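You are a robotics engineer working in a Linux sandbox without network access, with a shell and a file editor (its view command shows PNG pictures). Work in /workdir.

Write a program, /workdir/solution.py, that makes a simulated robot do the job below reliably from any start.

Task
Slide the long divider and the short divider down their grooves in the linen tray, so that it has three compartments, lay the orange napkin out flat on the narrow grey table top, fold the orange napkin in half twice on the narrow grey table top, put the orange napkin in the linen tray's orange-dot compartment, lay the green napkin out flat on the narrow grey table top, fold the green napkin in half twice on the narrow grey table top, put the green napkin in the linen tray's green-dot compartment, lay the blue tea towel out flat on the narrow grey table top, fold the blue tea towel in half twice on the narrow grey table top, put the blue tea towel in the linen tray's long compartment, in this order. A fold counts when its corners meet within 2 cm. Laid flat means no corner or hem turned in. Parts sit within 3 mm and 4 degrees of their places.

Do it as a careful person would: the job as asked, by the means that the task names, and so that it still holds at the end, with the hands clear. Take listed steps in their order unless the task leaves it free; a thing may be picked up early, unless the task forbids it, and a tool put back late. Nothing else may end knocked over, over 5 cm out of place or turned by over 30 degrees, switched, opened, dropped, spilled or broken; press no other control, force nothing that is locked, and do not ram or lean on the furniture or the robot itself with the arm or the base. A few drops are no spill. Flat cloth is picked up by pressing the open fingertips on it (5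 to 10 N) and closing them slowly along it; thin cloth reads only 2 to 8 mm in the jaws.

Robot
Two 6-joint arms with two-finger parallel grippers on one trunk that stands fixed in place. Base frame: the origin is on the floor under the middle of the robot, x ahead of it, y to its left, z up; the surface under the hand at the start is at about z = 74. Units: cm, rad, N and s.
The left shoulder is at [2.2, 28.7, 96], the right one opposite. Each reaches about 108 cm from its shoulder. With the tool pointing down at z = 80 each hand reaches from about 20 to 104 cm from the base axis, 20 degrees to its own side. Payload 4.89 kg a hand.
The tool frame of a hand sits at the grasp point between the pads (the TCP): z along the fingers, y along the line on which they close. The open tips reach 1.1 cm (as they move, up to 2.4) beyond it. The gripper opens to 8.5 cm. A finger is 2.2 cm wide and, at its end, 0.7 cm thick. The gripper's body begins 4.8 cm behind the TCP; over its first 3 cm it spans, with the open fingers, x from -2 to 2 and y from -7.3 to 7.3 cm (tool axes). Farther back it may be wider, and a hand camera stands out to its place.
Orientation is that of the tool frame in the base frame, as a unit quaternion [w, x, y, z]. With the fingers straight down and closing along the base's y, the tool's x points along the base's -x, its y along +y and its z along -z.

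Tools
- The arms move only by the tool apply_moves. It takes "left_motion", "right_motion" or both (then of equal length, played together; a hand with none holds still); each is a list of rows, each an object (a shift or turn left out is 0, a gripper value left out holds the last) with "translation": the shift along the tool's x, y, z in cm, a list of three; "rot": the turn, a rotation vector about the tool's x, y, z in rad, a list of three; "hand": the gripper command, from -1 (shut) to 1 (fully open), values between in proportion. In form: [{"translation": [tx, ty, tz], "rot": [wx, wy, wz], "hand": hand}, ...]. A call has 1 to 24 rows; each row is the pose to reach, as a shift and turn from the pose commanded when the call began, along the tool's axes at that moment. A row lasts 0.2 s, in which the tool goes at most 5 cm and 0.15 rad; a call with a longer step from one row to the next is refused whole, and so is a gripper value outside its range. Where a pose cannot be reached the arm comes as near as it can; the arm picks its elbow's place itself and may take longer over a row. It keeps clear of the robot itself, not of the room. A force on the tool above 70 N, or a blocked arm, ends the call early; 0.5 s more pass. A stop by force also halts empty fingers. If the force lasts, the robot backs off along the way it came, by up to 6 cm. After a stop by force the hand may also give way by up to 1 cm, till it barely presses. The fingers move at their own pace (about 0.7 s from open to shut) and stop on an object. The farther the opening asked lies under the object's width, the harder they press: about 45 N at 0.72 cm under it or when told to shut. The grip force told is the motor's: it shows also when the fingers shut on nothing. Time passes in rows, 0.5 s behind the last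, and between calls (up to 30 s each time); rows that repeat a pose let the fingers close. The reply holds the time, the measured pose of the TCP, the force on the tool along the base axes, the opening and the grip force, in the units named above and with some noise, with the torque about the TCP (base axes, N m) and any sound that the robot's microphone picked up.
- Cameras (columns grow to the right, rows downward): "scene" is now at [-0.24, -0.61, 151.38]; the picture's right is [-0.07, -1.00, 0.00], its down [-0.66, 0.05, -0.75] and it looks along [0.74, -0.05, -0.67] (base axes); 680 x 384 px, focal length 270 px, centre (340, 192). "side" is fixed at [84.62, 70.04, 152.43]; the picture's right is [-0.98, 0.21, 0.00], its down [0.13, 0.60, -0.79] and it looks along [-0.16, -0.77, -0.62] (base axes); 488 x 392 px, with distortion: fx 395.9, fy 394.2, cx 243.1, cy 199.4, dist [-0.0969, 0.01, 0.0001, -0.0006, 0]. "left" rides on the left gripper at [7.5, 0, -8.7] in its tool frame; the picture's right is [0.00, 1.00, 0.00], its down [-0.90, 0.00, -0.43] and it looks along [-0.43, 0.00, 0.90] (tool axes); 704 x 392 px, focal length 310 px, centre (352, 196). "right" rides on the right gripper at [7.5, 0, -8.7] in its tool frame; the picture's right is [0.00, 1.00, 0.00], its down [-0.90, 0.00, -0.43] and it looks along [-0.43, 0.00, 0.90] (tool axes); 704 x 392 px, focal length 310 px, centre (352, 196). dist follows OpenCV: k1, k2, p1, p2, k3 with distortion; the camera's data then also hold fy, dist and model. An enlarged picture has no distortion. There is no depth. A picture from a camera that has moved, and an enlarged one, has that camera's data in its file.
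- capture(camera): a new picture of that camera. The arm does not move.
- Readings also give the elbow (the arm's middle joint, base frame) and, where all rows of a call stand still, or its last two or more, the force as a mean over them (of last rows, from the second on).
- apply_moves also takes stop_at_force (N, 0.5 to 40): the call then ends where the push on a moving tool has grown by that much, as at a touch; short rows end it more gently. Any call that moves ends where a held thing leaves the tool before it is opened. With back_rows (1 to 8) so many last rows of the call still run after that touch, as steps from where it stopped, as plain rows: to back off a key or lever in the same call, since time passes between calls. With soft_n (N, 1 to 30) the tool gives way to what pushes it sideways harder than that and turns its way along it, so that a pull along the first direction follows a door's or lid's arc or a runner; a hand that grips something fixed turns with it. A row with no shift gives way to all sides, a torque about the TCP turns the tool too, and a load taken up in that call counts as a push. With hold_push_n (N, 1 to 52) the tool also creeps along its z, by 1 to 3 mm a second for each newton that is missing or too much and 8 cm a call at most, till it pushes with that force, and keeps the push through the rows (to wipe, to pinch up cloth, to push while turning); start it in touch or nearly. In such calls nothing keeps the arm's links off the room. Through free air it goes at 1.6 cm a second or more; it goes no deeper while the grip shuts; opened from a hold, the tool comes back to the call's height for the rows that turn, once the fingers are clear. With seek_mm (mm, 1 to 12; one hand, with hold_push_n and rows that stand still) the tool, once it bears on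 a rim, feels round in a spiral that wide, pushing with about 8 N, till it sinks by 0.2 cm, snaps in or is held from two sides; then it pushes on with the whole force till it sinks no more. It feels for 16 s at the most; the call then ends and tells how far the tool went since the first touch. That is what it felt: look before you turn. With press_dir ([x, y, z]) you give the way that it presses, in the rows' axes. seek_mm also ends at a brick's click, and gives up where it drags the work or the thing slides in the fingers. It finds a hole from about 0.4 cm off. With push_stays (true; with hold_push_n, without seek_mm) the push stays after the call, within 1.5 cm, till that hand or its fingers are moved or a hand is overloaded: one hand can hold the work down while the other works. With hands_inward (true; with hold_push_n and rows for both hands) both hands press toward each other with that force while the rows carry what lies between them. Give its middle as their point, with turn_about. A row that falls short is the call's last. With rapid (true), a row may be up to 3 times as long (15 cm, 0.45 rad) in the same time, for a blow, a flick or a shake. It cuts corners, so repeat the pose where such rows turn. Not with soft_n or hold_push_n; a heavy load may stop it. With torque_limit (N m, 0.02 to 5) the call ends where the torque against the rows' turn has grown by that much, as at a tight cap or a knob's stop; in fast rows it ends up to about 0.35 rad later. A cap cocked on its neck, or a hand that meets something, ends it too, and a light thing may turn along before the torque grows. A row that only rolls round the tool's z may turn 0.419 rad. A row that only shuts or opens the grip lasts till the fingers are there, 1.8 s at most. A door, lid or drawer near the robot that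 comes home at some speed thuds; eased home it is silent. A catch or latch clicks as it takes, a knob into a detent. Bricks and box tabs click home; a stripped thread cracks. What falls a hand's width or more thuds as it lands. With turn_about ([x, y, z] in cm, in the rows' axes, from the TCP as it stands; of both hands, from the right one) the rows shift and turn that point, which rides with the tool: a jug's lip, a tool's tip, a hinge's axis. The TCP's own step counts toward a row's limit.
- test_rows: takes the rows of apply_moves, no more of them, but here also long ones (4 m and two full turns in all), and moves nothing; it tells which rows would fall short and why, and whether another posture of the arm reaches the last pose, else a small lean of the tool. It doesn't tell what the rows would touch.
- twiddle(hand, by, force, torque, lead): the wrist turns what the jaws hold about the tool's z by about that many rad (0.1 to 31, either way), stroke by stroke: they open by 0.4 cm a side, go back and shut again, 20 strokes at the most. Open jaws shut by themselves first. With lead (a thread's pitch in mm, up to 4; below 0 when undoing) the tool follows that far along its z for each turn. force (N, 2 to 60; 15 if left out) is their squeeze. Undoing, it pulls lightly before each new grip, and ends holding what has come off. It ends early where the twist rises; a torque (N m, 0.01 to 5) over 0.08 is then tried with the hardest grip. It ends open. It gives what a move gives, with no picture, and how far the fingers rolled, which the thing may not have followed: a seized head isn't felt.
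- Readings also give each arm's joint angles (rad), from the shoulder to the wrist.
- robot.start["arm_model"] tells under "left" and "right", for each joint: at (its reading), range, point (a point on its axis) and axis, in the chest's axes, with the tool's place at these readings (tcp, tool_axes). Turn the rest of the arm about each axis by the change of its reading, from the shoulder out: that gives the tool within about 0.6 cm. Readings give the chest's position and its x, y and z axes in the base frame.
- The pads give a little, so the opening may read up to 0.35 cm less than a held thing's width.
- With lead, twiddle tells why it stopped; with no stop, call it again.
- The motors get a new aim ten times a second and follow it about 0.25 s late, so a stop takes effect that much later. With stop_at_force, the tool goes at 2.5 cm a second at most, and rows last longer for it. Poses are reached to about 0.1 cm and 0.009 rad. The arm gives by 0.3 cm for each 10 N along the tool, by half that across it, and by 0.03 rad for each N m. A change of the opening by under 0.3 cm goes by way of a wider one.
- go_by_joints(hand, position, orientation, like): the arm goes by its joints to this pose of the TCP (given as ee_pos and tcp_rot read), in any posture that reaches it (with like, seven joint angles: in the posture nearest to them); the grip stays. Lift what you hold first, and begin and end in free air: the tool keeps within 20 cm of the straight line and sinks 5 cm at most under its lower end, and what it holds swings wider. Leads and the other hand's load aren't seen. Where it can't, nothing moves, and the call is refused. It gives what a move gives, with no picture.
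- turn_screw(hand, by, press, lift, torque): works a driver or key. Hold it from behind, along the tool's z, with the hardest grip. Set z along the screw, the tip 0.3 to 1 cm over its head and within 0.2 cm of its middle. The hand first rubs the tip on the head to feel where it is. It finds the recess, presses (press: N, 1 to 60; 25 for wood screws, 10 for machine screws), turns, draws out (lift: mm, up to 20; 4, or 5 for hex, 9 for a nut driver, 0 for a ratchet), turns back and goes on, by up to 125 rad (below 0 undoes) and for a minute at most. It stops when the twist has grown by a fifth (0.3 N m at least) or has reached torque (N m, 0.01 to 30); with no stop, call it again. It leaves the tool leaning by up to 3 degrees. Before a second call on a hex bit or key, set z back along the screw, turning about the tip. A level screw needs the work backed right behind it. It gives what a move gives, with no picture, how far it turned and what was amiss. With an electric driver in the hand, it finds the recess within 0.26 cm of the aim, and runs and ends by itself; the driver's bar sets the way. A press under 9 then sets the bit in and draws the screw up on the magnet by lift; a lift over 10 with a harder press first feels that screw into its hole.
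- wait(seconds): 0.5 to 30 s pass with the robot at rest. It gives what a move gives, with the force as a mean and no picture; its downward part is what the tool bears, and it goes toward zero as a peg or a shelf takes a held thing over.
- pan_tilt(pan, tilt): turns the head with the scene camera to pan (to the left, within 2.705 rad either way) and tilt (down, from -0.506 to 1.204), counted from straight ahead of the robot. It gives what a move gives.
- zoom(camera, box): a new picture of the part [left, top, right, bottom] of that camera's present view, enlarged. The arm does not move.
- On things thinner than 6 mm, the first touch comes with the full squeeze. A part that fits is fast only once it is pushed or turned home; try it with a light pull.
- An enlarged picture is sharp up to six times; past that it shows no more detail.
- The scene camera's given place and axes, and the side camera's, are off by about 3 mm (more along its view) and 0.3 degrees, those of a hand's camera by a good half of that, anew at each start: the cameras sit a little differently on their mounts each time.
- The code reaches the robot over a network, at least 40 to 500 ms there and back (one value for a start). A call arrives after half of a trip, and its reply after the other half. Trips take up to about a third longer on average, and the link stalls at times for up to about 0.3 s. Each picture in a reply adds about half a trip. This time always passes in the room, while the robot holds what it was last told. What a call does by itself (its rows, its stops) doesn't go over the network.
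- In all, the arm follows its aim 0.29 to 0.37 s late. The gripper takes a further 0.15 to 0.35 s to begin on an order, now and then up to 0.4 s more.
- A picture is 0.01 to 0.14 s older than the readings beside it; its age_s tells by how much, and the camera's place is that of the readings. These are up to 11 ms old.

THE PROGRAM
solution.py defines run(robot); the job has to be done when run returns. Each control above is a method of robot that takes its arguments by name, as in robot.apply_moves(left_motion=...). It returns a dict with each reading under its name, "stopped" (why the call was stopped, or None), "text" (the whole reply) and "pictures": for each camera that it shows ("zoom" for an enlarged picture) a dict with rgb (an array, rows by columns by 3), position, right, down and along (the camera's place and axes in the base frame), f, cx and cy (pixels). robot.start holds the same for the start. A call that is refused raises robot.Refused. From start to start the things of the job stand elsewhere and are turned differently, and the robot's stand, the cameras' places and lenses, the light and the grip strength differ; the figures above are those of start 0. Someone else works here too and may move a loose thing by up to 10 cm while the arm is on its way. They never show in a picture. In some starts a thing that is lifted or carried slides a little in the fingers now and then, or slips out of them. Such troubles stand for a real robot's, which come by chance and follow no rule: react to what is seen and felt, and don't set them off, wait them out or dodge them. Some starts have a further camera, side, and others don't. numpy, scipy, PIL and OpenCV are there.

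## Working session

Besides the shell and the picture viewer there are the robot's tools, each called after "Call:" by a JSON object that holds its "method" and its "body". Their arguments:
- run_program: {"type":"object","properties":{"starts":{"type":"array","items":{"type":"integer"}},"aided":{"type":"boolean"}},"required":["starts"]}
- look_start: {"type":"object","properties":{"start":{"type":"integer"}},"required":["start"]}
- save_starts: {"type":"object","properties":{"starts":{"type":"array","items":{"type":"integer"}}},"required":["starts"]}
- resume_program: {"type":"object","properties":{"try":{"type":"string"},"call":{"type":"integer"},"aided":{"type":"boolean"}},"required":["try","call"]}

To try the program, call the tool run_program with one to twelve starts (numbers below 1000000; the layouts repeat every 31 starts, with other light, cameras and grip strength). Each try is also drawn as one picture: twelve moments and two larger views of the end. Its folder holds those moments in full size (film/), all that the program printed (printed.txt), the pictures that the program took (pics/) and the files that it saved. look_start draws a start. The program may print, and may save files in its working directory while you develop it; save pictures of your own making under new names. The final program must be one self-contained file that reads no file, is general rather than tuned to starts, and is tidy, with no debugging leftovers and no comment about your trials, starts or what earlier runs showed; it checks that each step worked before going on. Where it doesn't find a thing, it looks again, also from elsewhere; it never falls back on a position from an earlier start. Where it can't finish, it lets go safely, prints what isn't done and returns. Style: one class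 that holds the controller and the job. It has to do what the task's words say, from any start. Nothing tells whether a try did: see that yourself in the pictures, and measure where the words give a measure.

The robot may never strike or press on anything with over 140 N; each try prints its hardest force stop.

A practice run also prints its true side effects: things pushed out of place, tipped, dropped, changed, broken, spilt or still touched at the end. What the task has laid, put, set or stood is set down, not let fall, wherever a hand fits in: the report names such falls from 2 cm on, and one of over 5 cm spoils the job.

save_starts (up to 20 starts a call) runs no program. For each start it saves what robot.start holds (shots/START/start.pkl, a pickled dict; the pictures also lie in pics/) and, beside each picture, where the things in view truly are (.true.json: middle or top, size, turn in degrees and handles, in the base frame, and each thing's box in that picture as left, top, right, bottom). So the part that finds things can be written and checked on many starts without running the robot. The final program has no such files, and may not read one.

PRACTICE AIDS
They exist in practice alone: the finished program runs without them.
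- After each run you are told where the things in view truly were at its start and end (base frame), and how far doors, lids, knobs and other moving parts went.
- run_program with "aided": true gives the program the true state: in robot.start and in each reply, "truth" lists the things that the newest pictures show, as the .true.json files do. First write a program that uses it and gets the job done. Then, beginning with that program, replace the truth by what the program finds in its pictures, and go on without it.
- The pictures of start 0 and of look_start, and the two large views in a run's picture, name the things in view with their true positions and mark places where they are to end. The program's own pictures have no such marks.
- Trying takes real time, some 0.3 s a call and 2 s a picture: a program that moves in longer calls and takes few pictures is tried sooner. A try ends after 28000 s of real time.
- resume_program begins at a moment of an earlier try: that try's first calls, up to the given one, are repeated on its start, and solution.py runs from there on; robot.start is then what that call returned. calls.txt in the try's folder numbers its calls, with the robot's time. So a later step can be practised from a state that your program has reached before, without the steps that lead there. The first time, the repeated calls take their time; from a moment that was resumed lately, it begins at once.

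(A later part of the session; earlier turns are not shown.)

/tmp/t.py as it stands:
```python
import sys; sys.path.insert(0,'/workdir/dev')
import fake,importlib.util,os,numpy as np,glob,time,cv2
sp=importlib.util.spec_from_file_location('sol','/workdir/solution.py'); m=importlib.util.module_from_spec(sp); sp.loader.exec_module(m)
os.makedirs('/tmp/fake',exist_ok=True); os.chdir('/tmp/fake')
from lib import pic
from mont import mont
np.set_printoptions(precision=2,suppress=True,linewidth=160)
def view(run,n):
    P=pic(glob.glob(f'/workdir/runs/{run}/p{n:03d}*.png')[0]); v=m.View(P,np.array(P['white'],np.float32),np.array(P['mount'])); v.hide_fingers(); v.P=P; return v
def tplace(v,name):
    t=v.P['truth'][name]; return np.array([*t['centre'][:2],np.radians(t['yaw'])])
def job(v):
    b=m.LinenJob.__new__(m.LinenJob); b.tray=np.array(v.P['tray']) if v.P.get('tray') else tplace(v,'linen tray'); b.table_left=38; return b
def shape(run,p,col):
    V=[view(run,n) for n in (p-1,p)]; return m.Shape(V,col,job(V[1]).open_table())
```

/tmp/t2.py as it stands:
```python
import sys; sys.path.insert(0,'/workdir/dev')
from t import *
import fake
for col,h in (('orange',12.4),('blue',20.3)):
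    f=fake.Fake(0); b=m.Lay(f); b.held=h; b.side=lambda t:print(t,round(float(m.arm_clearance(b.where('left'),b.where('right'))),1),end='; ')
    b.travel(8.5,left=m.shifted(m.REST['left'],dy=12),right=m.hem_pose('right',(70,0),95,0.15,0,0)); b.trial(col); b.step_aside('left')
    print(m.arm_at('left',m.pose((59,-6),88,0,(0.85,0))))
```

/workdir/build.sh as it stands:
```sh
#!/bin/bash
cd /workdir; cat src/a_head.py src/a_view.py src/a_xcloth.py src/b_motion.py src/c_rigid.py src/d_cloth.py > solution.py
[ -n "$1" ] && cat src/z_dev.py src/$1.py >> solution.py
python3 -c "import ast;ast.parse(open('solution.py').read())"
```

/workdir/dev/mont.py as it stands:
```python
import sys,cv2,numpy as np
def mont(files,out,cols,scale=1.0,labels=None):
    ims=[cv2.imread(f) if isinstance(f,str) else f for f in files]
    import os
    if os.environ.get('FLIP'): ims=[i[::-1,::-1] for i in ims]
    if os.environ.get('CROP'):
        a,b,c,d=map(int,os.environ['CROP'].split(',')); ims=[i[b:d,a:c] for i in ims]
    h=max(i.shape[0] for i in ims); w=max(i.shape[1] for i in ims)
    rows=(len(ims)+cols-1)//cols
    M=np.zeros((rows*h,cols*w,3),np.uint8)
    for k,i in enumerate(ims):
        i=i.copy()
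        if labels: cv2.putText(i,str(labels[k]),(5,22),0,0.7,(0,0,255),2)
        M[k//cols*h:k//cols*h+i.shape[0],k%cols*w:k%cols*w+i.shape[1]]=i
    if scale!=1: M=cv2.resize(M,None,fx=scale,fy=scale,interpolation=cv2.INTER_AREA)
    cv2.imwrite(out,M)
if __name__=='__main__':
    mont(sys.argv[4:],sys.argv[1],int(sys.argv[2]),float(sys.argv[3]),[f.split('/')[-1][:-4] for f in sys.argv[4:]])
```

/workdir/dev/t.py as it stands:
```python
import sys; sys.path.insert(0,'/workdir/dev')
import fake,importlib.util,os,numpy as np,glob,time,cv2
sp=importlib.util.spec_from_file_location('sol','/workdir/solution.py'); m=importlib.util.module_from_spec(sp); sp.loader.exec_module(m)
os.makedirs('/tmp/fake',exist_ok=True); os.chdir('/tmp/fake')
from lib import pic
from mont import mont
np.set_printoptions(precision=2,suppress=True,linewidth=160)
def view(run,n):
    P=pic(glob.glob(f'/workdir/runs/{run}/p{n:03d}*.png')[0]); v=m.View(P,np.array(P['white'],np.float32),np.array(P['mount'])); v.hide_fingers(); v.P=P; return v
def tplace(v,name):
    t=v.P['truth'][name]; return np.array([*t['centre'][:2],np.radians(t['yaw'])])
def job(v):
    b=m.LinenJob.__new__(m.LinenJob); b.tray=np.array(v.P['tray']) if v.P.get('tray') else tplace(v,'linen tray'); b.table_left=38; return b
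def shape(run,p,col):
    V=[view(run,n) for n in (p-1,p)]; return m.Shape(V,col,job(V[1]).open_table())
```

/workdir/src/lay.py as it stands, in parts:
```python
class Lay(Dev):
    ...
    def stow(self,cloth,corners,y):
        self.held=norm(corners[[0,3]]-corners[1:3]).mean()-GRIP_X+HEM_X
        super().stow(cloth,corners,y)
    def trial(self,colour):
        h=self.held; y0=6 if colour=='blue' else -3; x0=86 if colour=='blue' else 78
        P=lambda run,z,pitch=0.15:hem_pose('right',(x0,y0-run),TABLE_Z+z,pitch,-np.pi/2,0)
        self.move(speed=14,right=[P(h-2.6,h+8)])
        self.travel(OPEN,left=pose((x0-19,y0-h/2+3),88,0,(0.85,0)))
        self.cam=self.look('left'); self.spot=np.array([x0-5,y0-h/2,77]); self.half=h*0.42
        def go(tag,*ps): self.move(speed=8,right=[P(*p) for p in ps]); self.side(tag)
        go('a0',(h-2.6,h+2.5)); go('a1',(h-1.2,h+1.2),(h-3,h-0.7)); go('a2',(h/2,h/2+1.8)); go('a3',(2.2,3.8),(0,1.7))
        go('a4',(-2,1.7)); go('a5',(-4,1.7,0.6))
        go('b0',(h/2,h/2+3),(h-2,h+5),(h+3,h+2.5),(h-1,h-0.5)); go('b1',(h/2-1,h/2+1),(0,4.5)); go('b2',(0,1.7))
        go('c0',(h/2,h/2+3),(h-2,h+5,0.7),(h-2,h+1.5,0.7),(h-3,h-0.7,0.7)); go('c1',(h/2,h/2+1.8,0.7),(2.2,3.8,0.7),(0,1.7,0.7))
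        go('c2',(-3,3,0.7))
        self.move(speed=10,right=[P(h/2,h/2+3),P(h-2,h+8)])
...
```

```bash
cd /workdir; sed -i "s/y0=6 if colour=='blue' else -3; x0=86 if colour=='blue' else 78/y0=self.y+5; x0=88 if colour=='blue' else 79/; s/pose((x0-19,y0-h\/2+3),88/pose((x0-25,y0-h\/2+3),87/; s/        super().stow(cloth,corners,y)/        self.y=y; super().stow(cloth,corners,y)/" src/lay.py; ./build.sh lay; sed -i 's/b.held=h;/b.held=h; b.y=-10 if h<15 else 8;/' /tmp/t2.py; python3 /tmp/t2.py | cut -c1-150; python3 dev/smoke.py 0 24 2>&1 | tail
```

```text
a0 18.1; a1 16.6; a2 15.6; a3 14.2; a4 13.8; a5 6.1; b0 16.7; b1 14.6; b2 14.2; c0 14.1; c1 6.5; c2 5.7; Arm(axes=array([[-0.66,  0.  ,  0.75],
       [ 0.  ,  1.  ,  0.  ],
       [-0.75,  0.  , -0.66]]), wrist=array([ 39.02,  -6.  , 105.56]), link=array([ 0.57, -0.51,  0.64]), outward=array([ 0.74, -0.67,  0.  ]), sidewa
a0 21.2; a1 19.2; a2 14.1; a3 5.1; a4 3.7; 
0 orange y -13 | relay c9.3 r1.6 s79 | fold1 c9.1 r1.6 s80 | fold2 c3.2 r1.6 s79 | stow c6.1 r1.8 s79
0 green y -9 | relay c9.3 r1.5 s80 | fold1 c9.1 r1.5 s79 | fold2 c3.3 r1.5 s78 | stow c6.1 r1.9 s78
      close 0.9 [('bring_forward', 1368), ('view_cloth', 15), ('travel', 885), ('move', 867)] {'left': array([ 66.6,  26.3, 109.9,   0. ,   0. ,   0. ]), 'right': array([ 66.6,   0.3, 109.9,   0. ,   0. ,   0. ])}
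      close 0.9 [('slide', 21), ('slide', 1326), ('travel', 885), ('move', 867)] {'right': array([67.3, 12.6, 74.8,  0.4,  0. ,  0. ]), 'left': array([96.2, 13.9, 74.8, -0.4,  0.2, -0. ])}
      close 0.9 [('bring_forward', 1368), ('view_cloth', 15), ('travel', 885), ('move', 867)] {'left': array([ 66.6,  26.3, 109.9,   0. ,   0. ,   0. ]), 'right': array([ 66.6,   0.3, 109.9,   0. ,   0. ,   0. ])}
0 blue y 0 | relay c11.1 r1.5 s79 | fold1 c11.1 r1.5 s79 | fold2 c0.9 r1.5 s79 | stow c8.1 r2.2 s80
24 orange y -26 | relay c9.4 r1.9 s80 | fold1 c9.1 r2.0 s80 | fold2 c3.3 r1.8 s79 | stow c6.1 r2.0 s79
24 green y -22 | relay c9.4 r1.8 s80 | fold1 c9.3 r1.8 s80 | fold2 c3.3 r1.7 s79 | stow c6.1 r2.1 s79
24 blue y -13 | relay c11.1 r1.7 s79 | fold1 c11.1 r1.7 s79 | fold2 c1.4 r1.7 s80 | stow c7.4 r2.3 s79
Traceback (most recent call last):
  File "/tmp/t2.py", line 6, in <module>
    b.travel(8.5,left=m.shifted(m.REST['left'],dy=12),right=m.hem_pose('right',(70,0),95,0.15,0,0)); b.trial(col); b.step_aside('left')
                                                                                                     ~~~~~~~^^^^^
  File "/workdir/solution.py", line 1863, in trial
    go('a4',(-2,1.7)); go('a5',(-4,1.7,0.6))
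                       ~~^^^^^^^^^^^^^^^^^^^
  File "/workdir/solution.py", line 1861, in go
    def go(tag,*ps): self.move(speed=8,right=[P(*p) for p in ps]); self.side(tag)
                     ~~~~~~~~~^^^^^^^^^^^^^^^^^^^^^^^^^^^^^^^^^^^
  File "/workdir/solution.py", line 866, in move
    raise Trouble("the arms would meet")
sol.Trouble: the arms would meet
```

```bash
cd /workdir; sed -i "s/y0=self.y+5; x0=88 if colour=='blue' else 79/y0=self.y+(-3 if colour=='blue' else 5); x0=88 if colour=='blue' else 79/; s/pose((x0-25,y0-h\/2+3),87/pose((x0-25,y0-(2 if colour=='blue' else 3)),87/" src/lay.py; ./build.sh lay; python3 /tmp/t2.py | cut -c1-150
```

```text
a0 18.1; a1 16.6; a2 15.5; a3 14.2; a4 14.0; a5 6.2; b0 16.8; b1 14.6; b2 14.2; c0 14.2; c1 6.6; c2 5.8; Arm(axes=array([[-0.66,  0.  ,  0.75],
       [ 0.  ,  1.  ,  0.  ],
       [-0.75,  0.  , -0.66]]), wrist=array([ 39.02,  -6.  , 105.56]), link=array([ 0.57, -0.51,  0.64]), outward=array([ 0.74, -0.67,  0.  ]), sidewa
a0 23.4; a1 21.8; a2 15.5; a3 8.7; a4 7.9; a5 0.0; b0 22.9; b1 9.6; b2 8.7; c0 16.8; c1 0.4; Traceback (most recent call last):
  File "/tmp/t2.py", line 6, in <module>
    b.travel(8.5,left=m.shifted(m.REST['left'],dy=12),right=m.hem_pose('right',(70,0),95,0.15,0,0)); b.trial(col); b.step_aside('left')
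                                                                                                     ~~~~~~~^^^^^
  File "/workdir/solution.py", line 1866, in trial
    go('c2',(-3,3,0.7))
    ~~^^^^^^^^^^^^^^^^^
  File "/workdir/solution.py", line 1861, in go
    def go(tag,*ps): self.move(speed=8,right=[P(*p) for p in ps]); self.side(tag)
                     ~~~~~~~~~^^^^^^^^^^^^^^^^^^^^^^^^^^^^^^^^^^^
  File "/workdir/solution.py", line 866, in move
    raise Trouble("the arms would meet")
sol.Trouble: the arms would meet
```

```bash
cd /workdir; sed -i "s/pose((x0-25,y0-(2 if colour=='blue' else 3)),87/pose((x0-25-8*(colour=='blue'),y0-(5 if colour=='blue' else 3)),86/" src/lay.py; ./build.sh lay; python3 /tmp/t2.py | cut -c1-150
```

```text
a0 18.7; a1 17.0; a2 15.8; a3 14.6; a4 14.4; a5 6.8; b0 17.2; b1 14.8; b2 14.6; c0 14.7; c1 7.1; c2 6.5; Arm(axes=array([[-0.66,  0.  ,  0.75],
       [ 0.  ,  1.  ,  0.  ],
       [-0.75,  0.  , -0.66]]), wrist=array([ 39.02,  -6.  , 105.56]), link=array([ 0.57, -0.51,  0.64]), outward=array([ 0.74, -0.67,  0.  ]), sidewa
a0 28.8; a1 27.7; a2 23.1; a3 14.5; a4 13.4; a5 5.9; b0 28.5; b1 15.6; b2 14.5; c0 20.6; c1 6.4; c2 5.5; Arm(axes=array([[-0.66,  0.  ,  0.75],
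       [ 0.  ,  1.  ,  0.  ],
       [-0.75,  0.  , -0.66]]), wrist=array([ 39.02,  -6.  , 105.56]), link=array([ 0.57, -0.51,  0.64]), outward=array([ 0.74, -0.67,  0.  ]), sidewa
```

Call:
{"method": "run_program", "body": {"starts": [35,38,40,42,43,44,45,46,47,48,49,50], "aided": true}}

```text
start 35: the program ran to its end; ended at 1242 s after 676 calls; force stops 0; side effects: none; picture: runs/031_start35/film.png
truly, at the start (base frame, cm): linen tray middle [81.3, -57.6, 76.5], turned -89.0 degrees; long divider middle [66.3, -10.3, 76.9], turned -13.0 degrees; short divider middle [69.9, -11.1, 76.9], turned -13.0 degrees; orange napkin middle [87.8, -17.8, 76.0]; narrow grey table top top [83.3, -27.0, 74.0], turned -90.0 degrees; linen tray's orange-dot compartment top [90.1, -48.0, 74.6], turned -89.0 degrees; green napkin middle [74.5, 22.8, 75.8]; linen tray's green-dot compartment top [72.2, -48.2, 74.6], turned -89.0 degrees; blue tea towel middle [88.2, 5.3, 76.0]; linen tray's long compartment top [81.4, -66.6, 74.6], turned -89.0 degrees; divider stand middle [68.3, -10.7, 74.8], turned -13.0 degrees; door middle [5.0, -97.2, 99.9], turned to 0.0 degrees (shut 0.0, open 100.0)
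truly, at the end (base frame, cm): linen tray middle [81.3, -57.6, 76.5], turned -89.0 degrees; long divider middle [81.2, -57.0, 77.0], turned -89.0 degrees; short divider middle [81.1, -48.3, 77.0], turned -180.0 degrees; orange napkin middle [89.1, -47.9, 75.3]; narrow grey table top top [83.3, -27.0, 74.0], turned -90.0 degrees; linen tray's orange-dot compartment top [90.1, -48.1, 74.6], turned -89.0 degrees; green napkin middle [71.5, -48.2, 75.7]; linen tray's green-dot compartment top [72.2, -48.3, 74.6], turned -89.0 degrees; blue tea towel middle [78.4, -67.1, 75.1]; linen tray's long compartment top [81.4, -66.7, 74.6], turned -89.0 degrees; divider stand middle [67.8, -11.1, 74.8], turned -11.0 degrees
truly, parts that move: door turns from 0 (shut) to 100 (open) degrees: 0 at the start, 0 to 0 on the way, 0 at the end
Setback: the green napkin is not in both hands

start 38: the program ran to its end; ended at 367 s after 167 calls; force stops 0; side effects: none; picture: runs/031_start38/film.png
truly, at the start (base frame, cm): linen tray middle [81.9, -59.8, 76.5], turned -86.0 degrees; long divider middle [69.3, -10.2, 76.9], turned -4.0 degrees; short divider middle [73.0, -10.4, 76.9], turned -4.0 degrees; orange napkin middle [80.6, -20.8, 75.9]; narrow grey table top top [83.3, -27.0, 74.0], turned -90.0 degrees; linen tray's orange-dot compartment top [90.1, -49.8, 74.6], turned -86.0 degrees; green napkin middle [74.5, 22.8, 75.8]; linen tray's green-dot compartment top [72.3, -51.0, 74.6], turned -86.0 degrees; blue tea towel middle [88.2, 5.3, 76.0]; linen tray's long compartment top [82.5, -68.9, 74.6], turned -86.0 degrees; divider stand middle [71.3, -10.3, 74.8], turned -4.0 degrees; door middle [5.0, -97.2, 99.9], turned to 0.0 degrees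 (shut 0.0, open 100.0)
truly, at the end (base frame, cm): linen tray middle [81.9, -59.8, 76.5], turned -86.0 degrees; long divider middle [81.9, -59.2, 77.0], turned -86.0 degrees; short divider middle [97.2, -12.4, 74.3], turned 165.0 degrees; orange napkin middle [101.8, -18.5, 76.2]; narrow grey table top top [83.3, -27.0, 74.0], turned -90.0 degrees; linen tray's orange-dot compartment top [90.1, -49.8, 74.6], turned -86.0 degrees; green napkin middle [74.5, 22.8, 75.8]; linen tray's green-dot compartment top [72.3, -51.0, 74.6], turned -86.0 degrees; blue tea towel middle [88.8, 5.5, 76.0]; linen tray's long compartment top [82.5, -68.9, 74.6], turned -86.0 degrees
truly, parts that move: door turns from 0 (shut) to 100 (open) degrees: 0 at the start, 0 to 0 on the way, 0 at the end
Setback: the fingers did not close on the thing's sides
Setback: stopped in row 2 (right hand): the held thing left the tool; the commanded pose is now the measured one
Setback: stopped in row 3 (right hand): the held thing left the tool; the commanded pose is now the measured one
Setback: the fingers did not close on the thing's sides
Setback: the fingers did not close on the thing's sides
Setback: the fingers did not close on the thing's sides
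Not done: slide the short divider down its grooves
Not done: lay out, fold and stow the orange napkin
Not done: lay out, fold and stow the green napkin
Not done: lay out, fold and stow the blue tea towel

start 40: the program ran to its end; ended at 1702 s after 883 calls; force stops 0; side effects: none; picture: runs/031_start40/film.png
truly, at the start (base frame, cm): linen tray middle [82.6, -56.0, 76.5], turned -90.0 degrees; long divider middle [61.2, -33.3, 76.4], turned -3.0 degrees; short divider middle [68.4, -16.0, 76.9], turned 0.0 degrees; orange napkin middle [83.7, -21.7, 76.1]; narrow grey table top top [83.3, -27.0, 74.0], turned -90.0 degrees; linen tray's orange-dot compartment top [91.6, -46.5, 74.6], turned -90.0 degrees; green napkin middle [74.5, 22.8, 75.8]; linen tray's green-dot compartment top [73.7, -46.5, 74.6], turned -90.0 degrees; blue tea towel middle [88.2, 5.3, 76.0]; linen tray's long compartment top [82.6, -65.0, 74.6], turned -90.0 degrees; divider stand middle [66.7, -16.0, 74.8], turned 0.0 degrees
truly, at the end (base frame, cm): linen tray middle [82.6, -56.0, 76.5], turned -90.0 degrees; long divider middle [82.6, -55.3, 77.0], turned -90.0 degrees; short divider middle [82.7, -46.6, 77.0], turned -180.0 degrees; orange napkin middle [90.9, -46.8, 75.5]; narrow grey table top top [83.3, -27.0, 74.0], turned -90.0 degrees; linen tray's orange-dot compartment top [91.5, -46.6, 74.6], turned -90.0 degrees; green napkin middle [73.4, -46.3, 75.3]; linen tray's green-dot compartment top [73.6, -46.6, 74.6], turned -90.0 degrees; blue tea towel middle [78.6, -65.1, 75.5]; linen tray's long compartment top [82.6, -65.1, 74.6], turned -90.0 degrees; divider stand middle [67.0, -16.1, 74.8], turned 0.0 degrees
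Setback: the orange napkin does not lie folded in its compartment
Setback: the blue tea towel is not in both hands

start 42: the program ran to its end; ended at 3252 s after 1642 calls; force stops 0; side effects: blue towel is still touched; picture: runs/031_start42/film.png
truly, at the start (base frame, cm): linen tray middle [83.8, -66.3, 76.5], turned -6.0 degrees; long divider middle [65.1, -16.9, 76.9], turned -2.0 degrees; short divider middle [68.8, -17.1, 76.9], turned -2.0 degrees; orange napkin middle [90.2, -26.9, 76.0]; narrow grey table top top [83.3, -32.0, 74.0], turned -90.0 degrees; linen tray's orange-dot compartment top [75.3, -56.4, 74.6], turned -6.0 degrees; green napkin middle [74.5, 17.8, 75.8]; linen tray's green-dot compartment top [73.4, -74.2, 74.6], turned -6.0 degrees; blue tea towel middle [88.2, 0.3, 76.0]; linen tray's long compartment top [92.8, -67.3, 74.6], turned -6.0 degrees; divider stand middle [67.1, -17.0, 74.8], turned -2.0 degrees
truly, at the end (base frame, cm): linen tray middle [83.7, -66.3, 76.5], turned -6.0 degrees; long divider middle [83.0, -66.1, 77.0], turned -6.0 degrees; short divider middle [74.4, -65.2, 77.0], turned -96.0 degrees; orange napkin middle [74.8, -56.1, 75.1]; narrow grey table top top [83.3, -32.0, 74.0], turned -90.0 degrees; linen tray's orange-dot compartment top [75.2, -56.4, 74.6], turned -6.0 degrees; green napkin middle [73.1, -74.2, 75.2]; linen tray's green-dot compartment top [73.3, -74.2, 74.6], turned -6.0 degrees; blue tea towel middle [72.8, -6.8, 74.2]; linen tray's long compartment top [92.7, -67.3, 74.6], turned -6.0 degrees
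Setback: the green napkin is not in both hands
Setback: the blue tea towel does not lie folded in its compartment
Setback: the blue tea towel does not lie folded in its compartment
Setback: the blue tea towel does not lie folded in its compartment
Setback: the blue tea towel has left the fingers

start 43: the program ran to its end; ended at 3430 s after 1595 calls; force stops 0; side effects: green napkin is still touched; picture: runs/031_start43/film.png
truly, at the start (base frame, cm): linen tray middle [84.5, -72.0, 76.5], turned -80.0 degrees; long divider middle [67.1, -21.0, 76.9], turned -5.0 degrees; short divider middle [70.8, -21.4, 76.9], turned -5.0 degrees; orange napkin middle [89.3, -28.2, 75.9]; narrow grey table top top [83.3, -37.0, 74.0], turned -90.0 degrees; linen tray's orange-dot compartment top [91.7, -61.1, 74.6], turned -80.0 degrees; green napkin middle [74.5, 12.8, 75.8]; linen tray's green-dot compartment top [74.1, -64.2, 74.6], turned -80.0 degrees; blue tea towel middle [88.2, -4.7, 76.0]; linen tray's long compartment top [86.1, -80.9, 74.6], turned -80.0 degrees; divider stand middle [69.1, -21.2, 74.8], turned -5.0 degrees
truly, at the end (base frame, cm): linen tray middle [84.5, -72.0, 76.5], turned -80.0 degrees; long divider middle [84.3, -71.3, 77.0], turned -80.0 degrees; short divider middle [82.8, -62.7, 77.0], turned -170.0 degrees; orange napkin middle [90.9, -60.9, 75.1]; narrow grey table top top [83.3, -37.0, 74.0], turned -90.0 degrees; linen tray's orange-dot compartment top [91.7, -61.1, 74.6], turned -80.0 degrees; green napkin middle [79.2, -63.3, 89.7]; linen tray's green-dot compartment top [74.1, -64.2, 74.6], turned -80.0 degrees; blue tea towel middle [96.6, 17.1, 76.2]; linen tray's long compartment top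 [86.1, -80.9, 74.6], turned -80.0 degrees; divider stand middle [86.1, -80.7, 75.4], turned -80.0 degrees
Setback: the orange napkin is not in both hands
Setback: the left hand fell short
Setback: the orange napkin does not lie neatly
Setback: the orange napkin does not come flat
Setback: the orange napkin is not in both hands
Setback: the orange napkin is not in both hands
Setback: the orange napkin is not in both hands
Setback: the orange napkin is not in both hands
Setback: the orange napkin is not in both hands
Setback: the orange napkin does not come flat
Setback: the orange napkin is not in both hands
Setback: the orange napkin is not in both hands

start 44: the program ran to its end; ended at 1473 s after 772 calls; force stops 0; side effects: none; picture: runs/031_start44/film.png
truly, at the start (base frame, cm): linen tray middle [82.3, -59.2, 76.5], turned -91.0 degrees; long divider middle [68.9, -8.9, 76.9], turned -12.0 degrees; short divider middle [72.5, -9.6, 76.9], turned -12.0 degrees; orange napkin middle [90.7, -20.1, 75.9]; narrow grey table top top [83.3, -27.0, 74.0], turned -90.0 degrees; linen tray's orange-dot compartment top [91.4, -49.9, 74.6], turned -91.0 degrees; green napkin middle [74.5, 22.8, 75.8]; linen tray's green-dot compartment top [73.5, -49.6, 74.6], turned -91.0 degrees; blue tea towel middle [88.2, 5.3, 76.0]; linen tray's long compartment top [82.1, -68.3, 74.6], turned -91.0 degrees; divider stand middle [70.8, -9.3, 74.8], turned -12.0 degrees
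truly, at the end (base frame, cm): linen tray middle [82.3, -59.2, 76.5], turned -91.0 degrees; long divider middle [82.3, -58.5, 77.0], turned -91.0 degrees; short divider middle [82.5, -49.8, 77.0], turned 179.0 degrees; orange napkin middle [89.9, -49.9, 75.2]; narrow grey table top top [83.3, -27.0, 74.0], turned -90.0 degrees; linen tray's orange-dot compartment top [91.4, -49.9, 74.6], turned -91.0 degrees; green napkin middle [72.8, -49.1, 75.8]; linen tray's green-dot compartment top [73.5, -49.6, 74.6], turned -91.0 degrees; blue tea towel middle [78.2, -68.4, 75.1]; linen tray's long compartment top [82.1, -68.3, 74.6], turned -91.0 degrees; divider stand middle [70.7, -9.8, 74.8], turned -12.0 degrees
Setback: the orange napkin is not in both hands
Setback: the green napkin is not in both hands

start 45: the program ran to its end; ended at 1606 s after 804 calls; force stops 0; side effects: none; picture: runs/031_start45/film.png
truly, at the start (base frame, cm): linen tray middle [83.1, -60.2, 76.5], turned -174.0 degrees; long divider middle [66.5, -19.1, 76.9], turned -7.0 degrees; short divider middle [70.2, -19.6, 76.9], turned -7.0 degrees; orange napkin middle [82.4, -20.7, 75.9]; narrow grey table top top [83.3, -27.0, 74.0], turned -90.0 degrees; linen tray's orange-dot compartment top [93.4, -68.1, 74.6], turned -174.0 degrees; green napkin middle [74.5, 22.8, 75.8]; linen tray's green-dot compartment top [91.7, -50.3, 74.6], turned -174.0 degrees; blue tea towel middle [88.2, 5.3, 76.0]; linen tray's long compartment top [74.1, -61.1, 74.6], turned -174.0 degrees; divider stand middle [68.5, -19.4, 74.8], turned -7.0 degrees
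truly, at the end (base frame, cm): linen tray middle [83.1, -60.2, 76.5], turned -174.0 degrees; long divider middle [83.9, -60.1, 77.0], turned -174.0 degrees; short divider middle [92.6, -59.2, 77.0], turned -84.0 degrees; orange napkin middle [92.7, -68.3, 75.0]; narrow grey table top top [83.3, -27.0, 74.0], turned -90.0 degrees; linen tray's orange-dot compartment top [93.4, -68.1, 74.6], turned -174.0 degrees; green napkin middle [91.4, -50.6, 75.1]; linen tray's green-dot compartment top [91.7, -50.3, 74.6], turned -174.0 degrees; blue tea towel middle [73.6, -58.0, 75.3]; linen tray's long compartment top [74.1, -61.1, 74.6], turned -174.0 degrees; divider stand middle [68.7, -19.8, 74.8], turned -9.0 degrees
Setback: the green napkin is not in both hands
Setback: the green napkin is not in both hands
Setback: the green napkin is not in both hands
Setback: the blue tea towel is not in both hands

start 46: the program ran to its end; ended at 2133 s after 1024 calls; force stops 0; side effects: none; picture: runs/031_start46/film.png
truly, at the start (base frame, cm): linen tray middle [82.8, -67.0, 76.5], turned 82.0 degrees; long divider middle [67.2, -24.5, 76.9], turned -2.0 degrees; short divider middle [70.9, -24.6, 76.9], turned -2.0 degrees; orange napkin middle [88.0, -28.8, 76.0]; narrow grey table top top [83.3, -37.0, 74.0], turned -90.0 degrees; linen tray's orange-dot compartment top [72.6, -75.1, 74.6], turned 82.0 degrees; green napkin middle [74.5, 12.8, 75.8]; linen tray's green-dot compartment top [90.4, -77.5, 74.6], turned 82.0 degrees; blue tea towel middle [88.2, -4.7, 76.0]; linen tray's long compartment top [84.0, -58.0, 74.6], turned 82.0 degrees; divider stand middle [69.2, -24.6, 74.8], turned -2.0 degrees
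truly, at the end (base frame, cm): linen tray middle [82.8, -67.0, 76.5], turned 82.0 degrees; long divider middle [82.6, -67.7, 77.0], turned 82.0 degrees; short divider middle [81.5, -76.4, 77.0], turned 173.0 degrees; orange napkin middle [72.8, -74.8, 75.1]; narrow grey table top top [83.3, -37.0, 74.0], turned -90.0 degrees; linen tray's orange-dot compartment top [72.6, -75.1, 74.6], turned 82.0 degrees; green napkin middle [90.2, -77.2, 75.6]; linen tray's green-dot compartment top [90.4, -77.5, 74.6], turned 82.0 degrees; blue tea towel middle [80.7, -57.4, 75.2]; linen tray's long compartment top [84.0, -58.0, 74.6], turned 82.0 degrees; divider stand middle [69.4, -24.7, 74.8], turned -2.0 degrees
Setback: the orange napkin is not in both hands
Setback: the left hand fell short
Setback: the green napkin is not in both hands
Setback: the blue tea towel does not lie neatly

start 47: the program ran to its end; ended at 1819 s after 945 calls; force stops 0; side effects: none; picture: runs/031_start47/film.png
truly, at the start (base frame, cm): linen tray middle [82.5, -59.1, 76.5], turned -94.0 degrees; long divider middle [66.5, -14.3, 76.9], turned -2.0 degrees; short divider middle [70.2, -14.4, 76.9], turned -2.0 degrees; orange napkin middle [83.2, -17.8, 75.9]; narrow grey table top top [83.3, -27.0, 74.0], turned -90.0 degrees; linen tray's orange-dot compartment top [92.0, -50.2, 74.6], turned -94.0 degrees; green napkin middle [74.5, 22.8, 75.8]; linen tray's green-dot compartment top [74.1, -49.1, 74.6], turned -94.0 degrees; blue tea towel middle [88.2, 5.3, 76.0]; linen tray's long compartment top [81.9, -68.1, 74.6], turned -94.0 degrees; divider stand middle [68.5, -14.3, 74.8], turned -2.0 degrees
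truly, at the end (base frame, cm): linen tray middle [82.5, -59.1, 76.5], turned -94.0 degrees; long divider middle [82.5, -58.4, 77.0], turned -94.0 degrees; short divider middle [83.1, -49.8, 77.0], turned 176.0 degrees; orange napkin middle [91.7, -49.9, 75.4]; narrow grey table top top [83.3, -27.0, 74.0], turned -90.0 degrees; linen tray's orange-dot compartment top [92.0, -50.2, 74.6], turned -94.0 degrees; green napkin middle [73.9, -49.3, 75.4]; linen tray's green-dot compartment top [74.1, -49.1, 74.6], turned -94.0 degrees; blue tea towel middle [78.7, -67.3, 75.7]; linen tray's long compartment top [81.9, -68.1, 74.6], turned -94.0 degrees; divider stand middle [68.7, -14.9, 74.8], turned -3.0 degrees
Setback: stopped in row 9 (right hand): the held thing left the tool; the commanded pose is now the measured one
Setback: the orange napkin is not in both hands

start 48: the program ran to its end; ended at 1820 s after 962 calls; force stops 0; side effects: none; picture: runs/031_start48/film.png
truly, at the start (base frame, cm): linen tray middle [81.8, -58.0, 76.5], turned -87.0 degrees; long divider middle [64.6, -15.4, 76.9], turned 6.0 degrees; short divider middle [68.3, -15.1, 76.9], turned 6.0 degrees; orange napkin middle [86.5, -22.8, 76.0]; narrow grey table top top [83.3, -27.0, 74.0], turned -90.0 degrees; linen tray's orange-dot compartment top [90.2, -48.1, 74.6], turned -87.0 degrees; green napkin middle [74.5, 22.8, 75.8]; linen tray's green-dot compartment top [72.4, -49.0, 74.6], turned -87.0 degrees; blue tea towel middle [88.2, 5.3, 76.0]; linen tray's long compartment top [82.2, -67.0, 74.6], turned -87.0 degrees; door middle [5.0, -97.2, 99.9], turned to 0.0 degrees (shut 0.0, open 100.0); divider stand middle [66.6, -15.2, 74.8],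 turned 6.0 degrees
truly, at the end (base frame, cm): linen tray middle [81.8, -58.0, 76.5], turned -87.0 degrees; long divider middle [81.8, -57.2, 77.0], turned -87.0 degrees; short divider middle [81.3, -48.5, 77.0], turned -177.0 degrees; orange napkin middle [89.6, -48.0, 75.1]; narrow grey table top top [83.3, -27.0, 74.0], turned -90.0 degrees; linen tray's orange-dot compartment top [90.2, -48.1, 74.6], turned -87.0 degrees; green napkin middle [72.1, -49.3, 75.6]; linen tray's green-dot compartment top [72.4, -49.0, 74.6], turned -87.0 degrees; blue tea towel middle [78.9, -67.0, 75.0]; linen tray's long compartment top [82.2, -67.0, 74.6], turned -87.0 degrees; divider stand middle [66.6, -15.9, 74.8], turned 5.0 degrees
truly, parts that move: door turns from 0 (shut) to 100 (open) degrees: 0 at the start, 0 to 0 on the way, 0 at the end
Setback: the green napkin is not in both hands
Setback: the green napkin is not in both hands

start 49: the program ran to its end; ended at 1577 s after 724 calls; force stops 0; side effects: none; picture: runs/031_start49/film.png
truly, at the start (base frame, cm): linen tray middle [84.6, -55.6, 76.5], turned -92.0 degrees; long divider middle [62.9, -22.3, 76.9], turned 2.0 degrees; short divider middle [66.6, -22.2, 76.9], turned 2.0 degrees; orange napkin middle [84.9, -18.3, 75.7]; narrow grey table top top [83.3, -27.0, 74.0], turned -90.0 degrees; linen tray's orange-dot compartment top [93.9, -46.5, 74.6], turned -92.0 degrees; green napkin middle [74.5, 22.8, 75.8]; linen tray's green-dot compartment top [76.1, -45.9, 74.6], turned -92.0 degrees; blue tea towel middle [88.2, 5.3, 76.0]; linen tray's long compartment top [84.3, -64.7, 74.6], turned -92.0 degrees; divider stand middle [64.9, -22.3, 74.8], turned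 2.0 degrees
truly, at the end (base frame, cm): linen tray middle [84.6, -55.6, 76.5], turned -92.0 degrees; long divider middle [84.8, -54.9, 77.0], turned -92.0 degrees; short divider middle [85.1, -46.1, 77.0], turned 178.0 degrees; orange napkin middle [93.4, -46.2, 75.1]; narrow grey table top top [83.3, -27.0, 74.0], turned -90.0 degrees; linen tray's orange-dot compartment top [93.9, -46.6, 74.6], turned -92.0 degrees; green napkin middle [75.3, -45.3, 75.5]; linen tray's green-dot compartment top [76.1, -45.9, 74.6], turned -92.0 degrees; blue tea towel middle [80.8, -64.3, 75.1]; linen tray's long compartment top [84.3, -64.7, 74.6], turned -92.0 degrees; divider stand middle [65.2, -22.5, 74.8], turned 4.0 degrees
Setback: the orange napkin is not in both hands
Setback: the green napkin is not in both hands

start 50: the program ran to its end; ended at 1432 s after 731 calls; force stops 0; side effects: none; picture: runs/031_start50/film.png
truly, at the start (base frame, cm): linen tray middle [85.8, -57.3, 76.5], turned -89.0 degrees; long divider middle [67.2, -8.3, 76.9], turned -14.0 degrees; short divider middle [70.8, -9.2, 76.9], turned -14.0 degrees; orange napkin middle [87.1, -20.8, 75.9]; narrow grey table top top [83.3, -27.0, 74.0], turned -90.0 degrees; linen tray's orange-dot compartment top [94.6, -47.7, 74.6], turned -89.0 degrees; green napkin middle [74.5, 22.8, 75.8]; linen tray's green-dot compartment top [76.7, -48.0, 74.6], turned -89.0 degrees; blue tea towel middle [88.2, 5.3, 76.0]; linen tray's long compartment top [85.9, -66.3, 74.6], turned -89.0 degrees; divider stand middle [69.1, -8.7, 74.8], turned -14.0 degrees
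truly, at the end (base frame, cm): linen tray middle [85.8, -57.3, 76.5], turned -89.0 degrees; long divider middle [85.8, -56.6, 77.0], turned -89.0 degrees; short divider middle [85.6, -47.8, 77.0], turned -179.0 degrees; orange napkin middle [94.3, -47.8, 75.1]; narrow grey table top top [83.3, -27.0, 74.0], turned -90.0 degrees; linen tray's orange-dot compartment top [94.6, -47.7, 74.6], turned -89.0 degrees; green napkin middle [75.8, -48.0, 75.3]; linen tray's green-dot compartment top [76.7, -48.0, 74.6], turned -89.0 degrees; blue tea towel middle [82.9, -66.5, 75.1]; linen tray's long compartment top [85.9, -66.3, 74.6], turned -89.0 degrees; divider stand middle [69.1, -9.4, 74.8], turned -16.0 degrees
Setback: the green napkin is not in both hands
```

```bash
cd /workdir; for d in runs/031_*; do echo "== $d $(tail -1 $d/log.txt) $(grep -c 'STOWED True' $d/log.txt)"; grep -E "SETBACK|STOWED False|Traceback|Error|TRIAL|CHANGED" $d/log.txt | cut -c1-190; done
```

```text
== runs/031_start35 1242 2731 c676 p195 END 3
44 49 c23 p9 TRAY CHANGED False [0.0,0.0,0.0]
479 857 c280 p68 TRIAL FAILED the right hand fell short
558 1041 c316 p79 SETBACK the green napkin is not in both hands (lift_anew spread)
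751 1417 c425 p117 TRIAL FAILED the right hand fell short
== runs/031_start38 367 527 c167 p45 END 0
44 49 c23 p9 TRAY CHANGED False [0.0,0.0,0.0]
170 272 c84 p21 SETBACK the fingers did not close on the thing's sides (fit_divider recover carry)
207 317 c100 p26 SETBACK stopped in row 2 (right hand): the held thing left the tool; the commanded pose is now the measured one (fit_divider recover carry set_down rise move)
255 420 c119 p30 SETBACK stopped in row 3 (right hand): the held thing left the tool; the commanded pose is now the measured one (fit_divider uncover move_heap move)
289 456 c134 p35 SETBACK the fingers did not close on the thing's sides (fit_divider recover carry)
325 490 c149 p40 SETBACK the fingers did not close on the thing's sides (fit_divider recover carry)
360 523 c164 p45 SETBACK the fingers did not close on the thing's sides (fit_divider recover carry)
== runs/031_start40 1702 3865 c883 p264 END 3
43 43 c23 p9 TRAY CHANGED False [0.0,0.0,0.0]
117 125 c66 p16 TRAY CHANGED False [0.0,0.0,0.0]
493 874 c263 p71 TRIAL FAILED the right hand fell short
518 940 c276 p76 STOWED False [[-6.4,-6.5,76.3],[7.0,-6.8,76.3],[7.0,4.9,74.7],[-5.8,6.9,74.7]]
518 940 c276 p76 SETBACK the orange napkin does not lie folded in its compartment (put_away)
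1130 2198 c591 p177 TRIAL FAILED the right hand fell short
1204 2422 c628 p188 SETBACK the blue tea towel is not in both hands (lift_anew spread)
== runs/031_start42 3252 7003 c1642 p439 END 2
43 49 c23 p9 TRAY CHANGED False [0.0,0.0,0.0]
439 816 c258 p65 TRIAL FAILED the right hand fell short
484 921 c281 p73 SETBACK the green napkin is not in both hands (lift_anew spread)
678 1323 c390 p111 TRIAL FAILED the right hand fell short
973 1941 c550 p163 TRIAL FAILED the right hand fell short
998 2010 c564 p168 STOWED False [[6.9,14.9,75.4],[-6.4,13.9,76.0],[-5.2,-7.7,74.8],[9.1,-6.0,75.7]]
998 2010 c564 p168 SETBACK the blue tea towel does not lie folded in its compartment (put_away)
1493 3313 c811 p240 STOWED False [[-7.7,13.7,75.8],[-6.5,-8.1,74.8],[7.6,-7.5,76.7],[6.9,14.3,76.2]]
1493 3313 c811 p240 SETBACK the blue tea towel does not lie folded in its compartment (put_away)
2282 4957 c1201 p344 STOWED False [[-7.6,14.0,75.4],[-6.5,-7.5,74.8],[7.2,-7.0,77.3],[7.2,14.4,76.5]]
2282 4957 c1201 p344 SETBACK the blue tea towel does not lie folded in its compartment (put_away)
2988 6517 c1517 p411 SETBACK the blue tea towel has left the fingers (lift_by trail)
3252 7003 c1642 p439 Traceback (most recent call last):
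== runs/031_start43 3429 7000 c1595 p409 END 1
46 50 c23 p9 TRAY CHANGED False [0.0,0.0,0.0]
119 134 c66 p16 TRAY CHANGED False [0.0,0.0,0.0]
284 446 c157 p31 SETBACK the orange napkin is not in both hands (lift_anew spread)
666 1257 c348 p91 TRIAL FAILED the right hand fell short
668 1260 c349 p91 SETBACK the left hand fell short (stow stow check_tray step_aside travel move)
675 1275 c356 p94 SETBACK the orange napkin does not lie neatly (put_away while_neat neat_corners)
1656 3303 c784 p195 SETBACK the orange napkin does not come flat (put_away flatten)
2052 4211 c957 p236 SETBACK the orange napkin is not in both hands (lift_anew spread)
2441 4958 c1124 p274 SETBACK the orange napkin is not in both hands (lift_anew spread)
2462 4994 c1134 p276 SETBACK the orange napkin is not in both hands (lift_anew spread)
2485 5045 c1144 p278 SETBACK the orange napkin is not in both hands (lift_anew spread)
2536 5165 c1167 p283 SETBACK the orange napkin is not in both hands (lift_anew spread)
2569 5242 c1182 p286 SETBACK the orange napkin does not come flat (put_away flatten)
2625 5346 c1209 p293 SETBACK the orange napkin is not in both hands (lift_anew spread)
2679 5452 c1232 p298 SETBACK the orange napkin is not in both hands (lift_anew spread)
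3059 6202 c1410 p350 TRAY CHANGED True [0.13,-0.62,-0.0]
3422 6974 c1592 p408 TRIAL FAILED the right hand fell short
3429 7000 c1595 p409 Traceback (most recent call last):
== runs/031_start44 1473 3412 c772 p225 END 3
47 49 c23 p9 TRAY CHANGED False [0.0,0.0,0.0]
146 158 c92 p16 TRAY CHANGED False [0.0,0.0,0.0]
382 662 c203 p40 SETBACK the orange napkin is not in both hands (lift_anew spread)
579 1067 c312 p78 TRIAL FAILED the right hand fell short
587 1094 c315 p79 TRAY CHANGED True [-0.03,-0.6,0.0]
634 1209 c339 p88 SETBACK the green napkin is not in both hands (lift_anew spread)
954 1860 c511 p142 TRIAL FAILED the right hand fell short
962 1886 c514 p143 TRAY CHANGED False [0.0,0.0,0.0]
== runs/031_start45 1606 3601 c804 p233 END 3
50 54 c23 p9 TRAY CHANGED False [0.0,0.0,0.0]
118 128 c64 p16 TRAY CHANGED False [0.0,0.0,0.0]
474 834 c250 p70 TRIAL FAILED the right hand fell short
613 1147 c314 p88 SETBACK the green napkin is not in both hands (lift_anew spread)
634 1174 c324 p90 SETBACK the green napkin is not in both hands (lift_anew spread)
724 1339 c363 p99 SETBACK the green napkin is not in both hands (lift_anew spread)
1004 1889 c509 p144 TRIAL FAILED the right hand fell short
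1111 2192 c560 p158 SETBACK the blue tea towel is not in both hands (lift_anew spread)
1581 3489 c791 p229 TRIAL FAILED the right hand fell short
== runs/031_start46 2133 4533 c1024 p288 END 3
46 46 c23 p9 TRAY CHANGED False [0.0,0.0,0.0]
381 626 c189 p40 SETBACK the orange napkin is not in both hands (lift_anew spread)
627 1094 c314 p82 TRIAL FAILED the right hand fell short
628 1099 c315 p82 SETBACK the left hand fell short (stow stow check_tray step_aside travel move)
943 1784 c452 p116 SETBACK the green napkin is not in both hands (lift_anew spread)
1402 2773 c669 p179 TRIAL FAILED the right hand fell short
1729 3796 c829 p228 SETBACK the blue tea towel does not lie neatly (put_away neat_corners)
2103 4467 c1011 p284 TRIAL FAILED the right hand fell short
== runs/031_start47 1819 3961 c945 p262 END 3
44 45 c23 p9 TRAY CHANGED False [0.0,0.0,0.0]
50 53 c26 p10 SETBACK stopped in row 9 (right hand): the held thing left the tool; the commanded pose is now the measured one (fit_divider insert_divider check_tray check_tray look_from move
181 195 c87 p24 TRAY CHANGED False [0.0,0.0,0.0]
646 1076 c323 p71 SETBACK the orange napkin is not in both hands (lift_anew spread)
1141 2098 c574 p140 TRIAL FAILED the right hand fell short
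1444 2880 c744 p195 TRIAL FAILED the right hand fell short
1789 3875 c932 p258 TRIAL FAILED the right hand fell short
== runs/031_start48 1820 3918 c962 p262 END 3
44 46 c23 p9 TRAY CHANGED True [-0.22,0.03,-0.0]
1028 1856 c542 p126 TRIAL FAILED the right hand fell short
1072 1953 c565 p134 SETBACK the green napkin is not in both hands (lift_anew spread)
1124 2078 c589 p139 SETBACK the green napkin is not in both hands (lift_anew spread)
1410 2742 c746 p191 TRIAL FAILED the right hand fell short
== runs/031_start49 1577 3476 c724 p215 END 3
53 53 c23 p9 TRAY CHANGED False [0.0,0.0,0.0]
131 134 c62 p16 TRAY CHANGED False [0.0,0.0,0.0]
297 457 c139 p31 SETBACK the orange napkin is not in both hands (lift_anew spread)
736 1394 c334 p88 TRIAL FAILED the right hand fell short
744 1425 c337 p89 TRAY CHANGED False [0.0,0.0,0.0]
802 1559 c362 p98 SETBACK the green napkin is not in both hands (lift_anew spread)
1113 2161 c511 p144 TRIAL FAILED the right hand fell short
1544 3360 c711 p211 TRIAL FAILED the right hand fell short
== runs/031_start50 1432 3291 c731 p215 END 3
46 50 c23 p9 TRAY CHANGED True [-2.53,-0.07,0.0]
452 817 c245 p65 TRIAL FAILED the right hand fell short
497 922 c268 p73 SETBACK the green napkin is not in both hands (lift_anew spread)
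850 1658 c448 p130 TRIAL FAILED the right hand fell short
1403 3188 c718 p211 TRIAL FAILED the right hand fell short
```

```bash
cd /workdir; ls runs/031_start35/ | grep leftZ | tr '\n' ' '; echo; d=runs/031_start35; FLIP=1 python3 dev/mont.py /tmp/m.png 3 0.8 $(ls $d/p*leftZ*.png | tail -12)
```

```text
p064_leftZ_a0.json p064_leftZ_a0.png p065_leftZ_a1.json p065_leftZ_a1.png p066_leftZ_a2.json p066_leftZ_a2.png p067_leftZ_a3.json p067_leftZ_a3.png p068_leftZ_a4.json p068_leftZ_a4.png p113_leftZ_a0.json p113_leftZ_a0.png p114_leftZ_a1.json p114_leftZ_a1.png p115_leftZ_a2.json p115_leftZ_a2.png p116_leftZ_a3.json p116_leftZ_a3.png p117_leftZ_a4.json p117_leftZ_a4.png p180_leftZ_a0.json p180_leftZ_a0.png p181_leftZ_a1.json p181_leftZ_a1.png p182_leftZ_a2.json p182_leftZ_a2.png p183_leftZ_a3.json p183_leftZ_a3.png p184_leftZ_a4.json p184_leftZ_a4.png p185_leftZ_a5.json p185_leftZ_a5.png p186_leftZ_b0.json p186_leftZ_b0.png p187_leftZ_b1.json p187_leftZ_b1.png p188_leftZ_b2.json p188_leftZ_b2.png p189_leftZ_c0.json p189_leftZ_c0.png p190_leftZ_c1.json p190_leftZ_c1.png p191_leftZ_c2.json p191_leftZ_c2.png 
```

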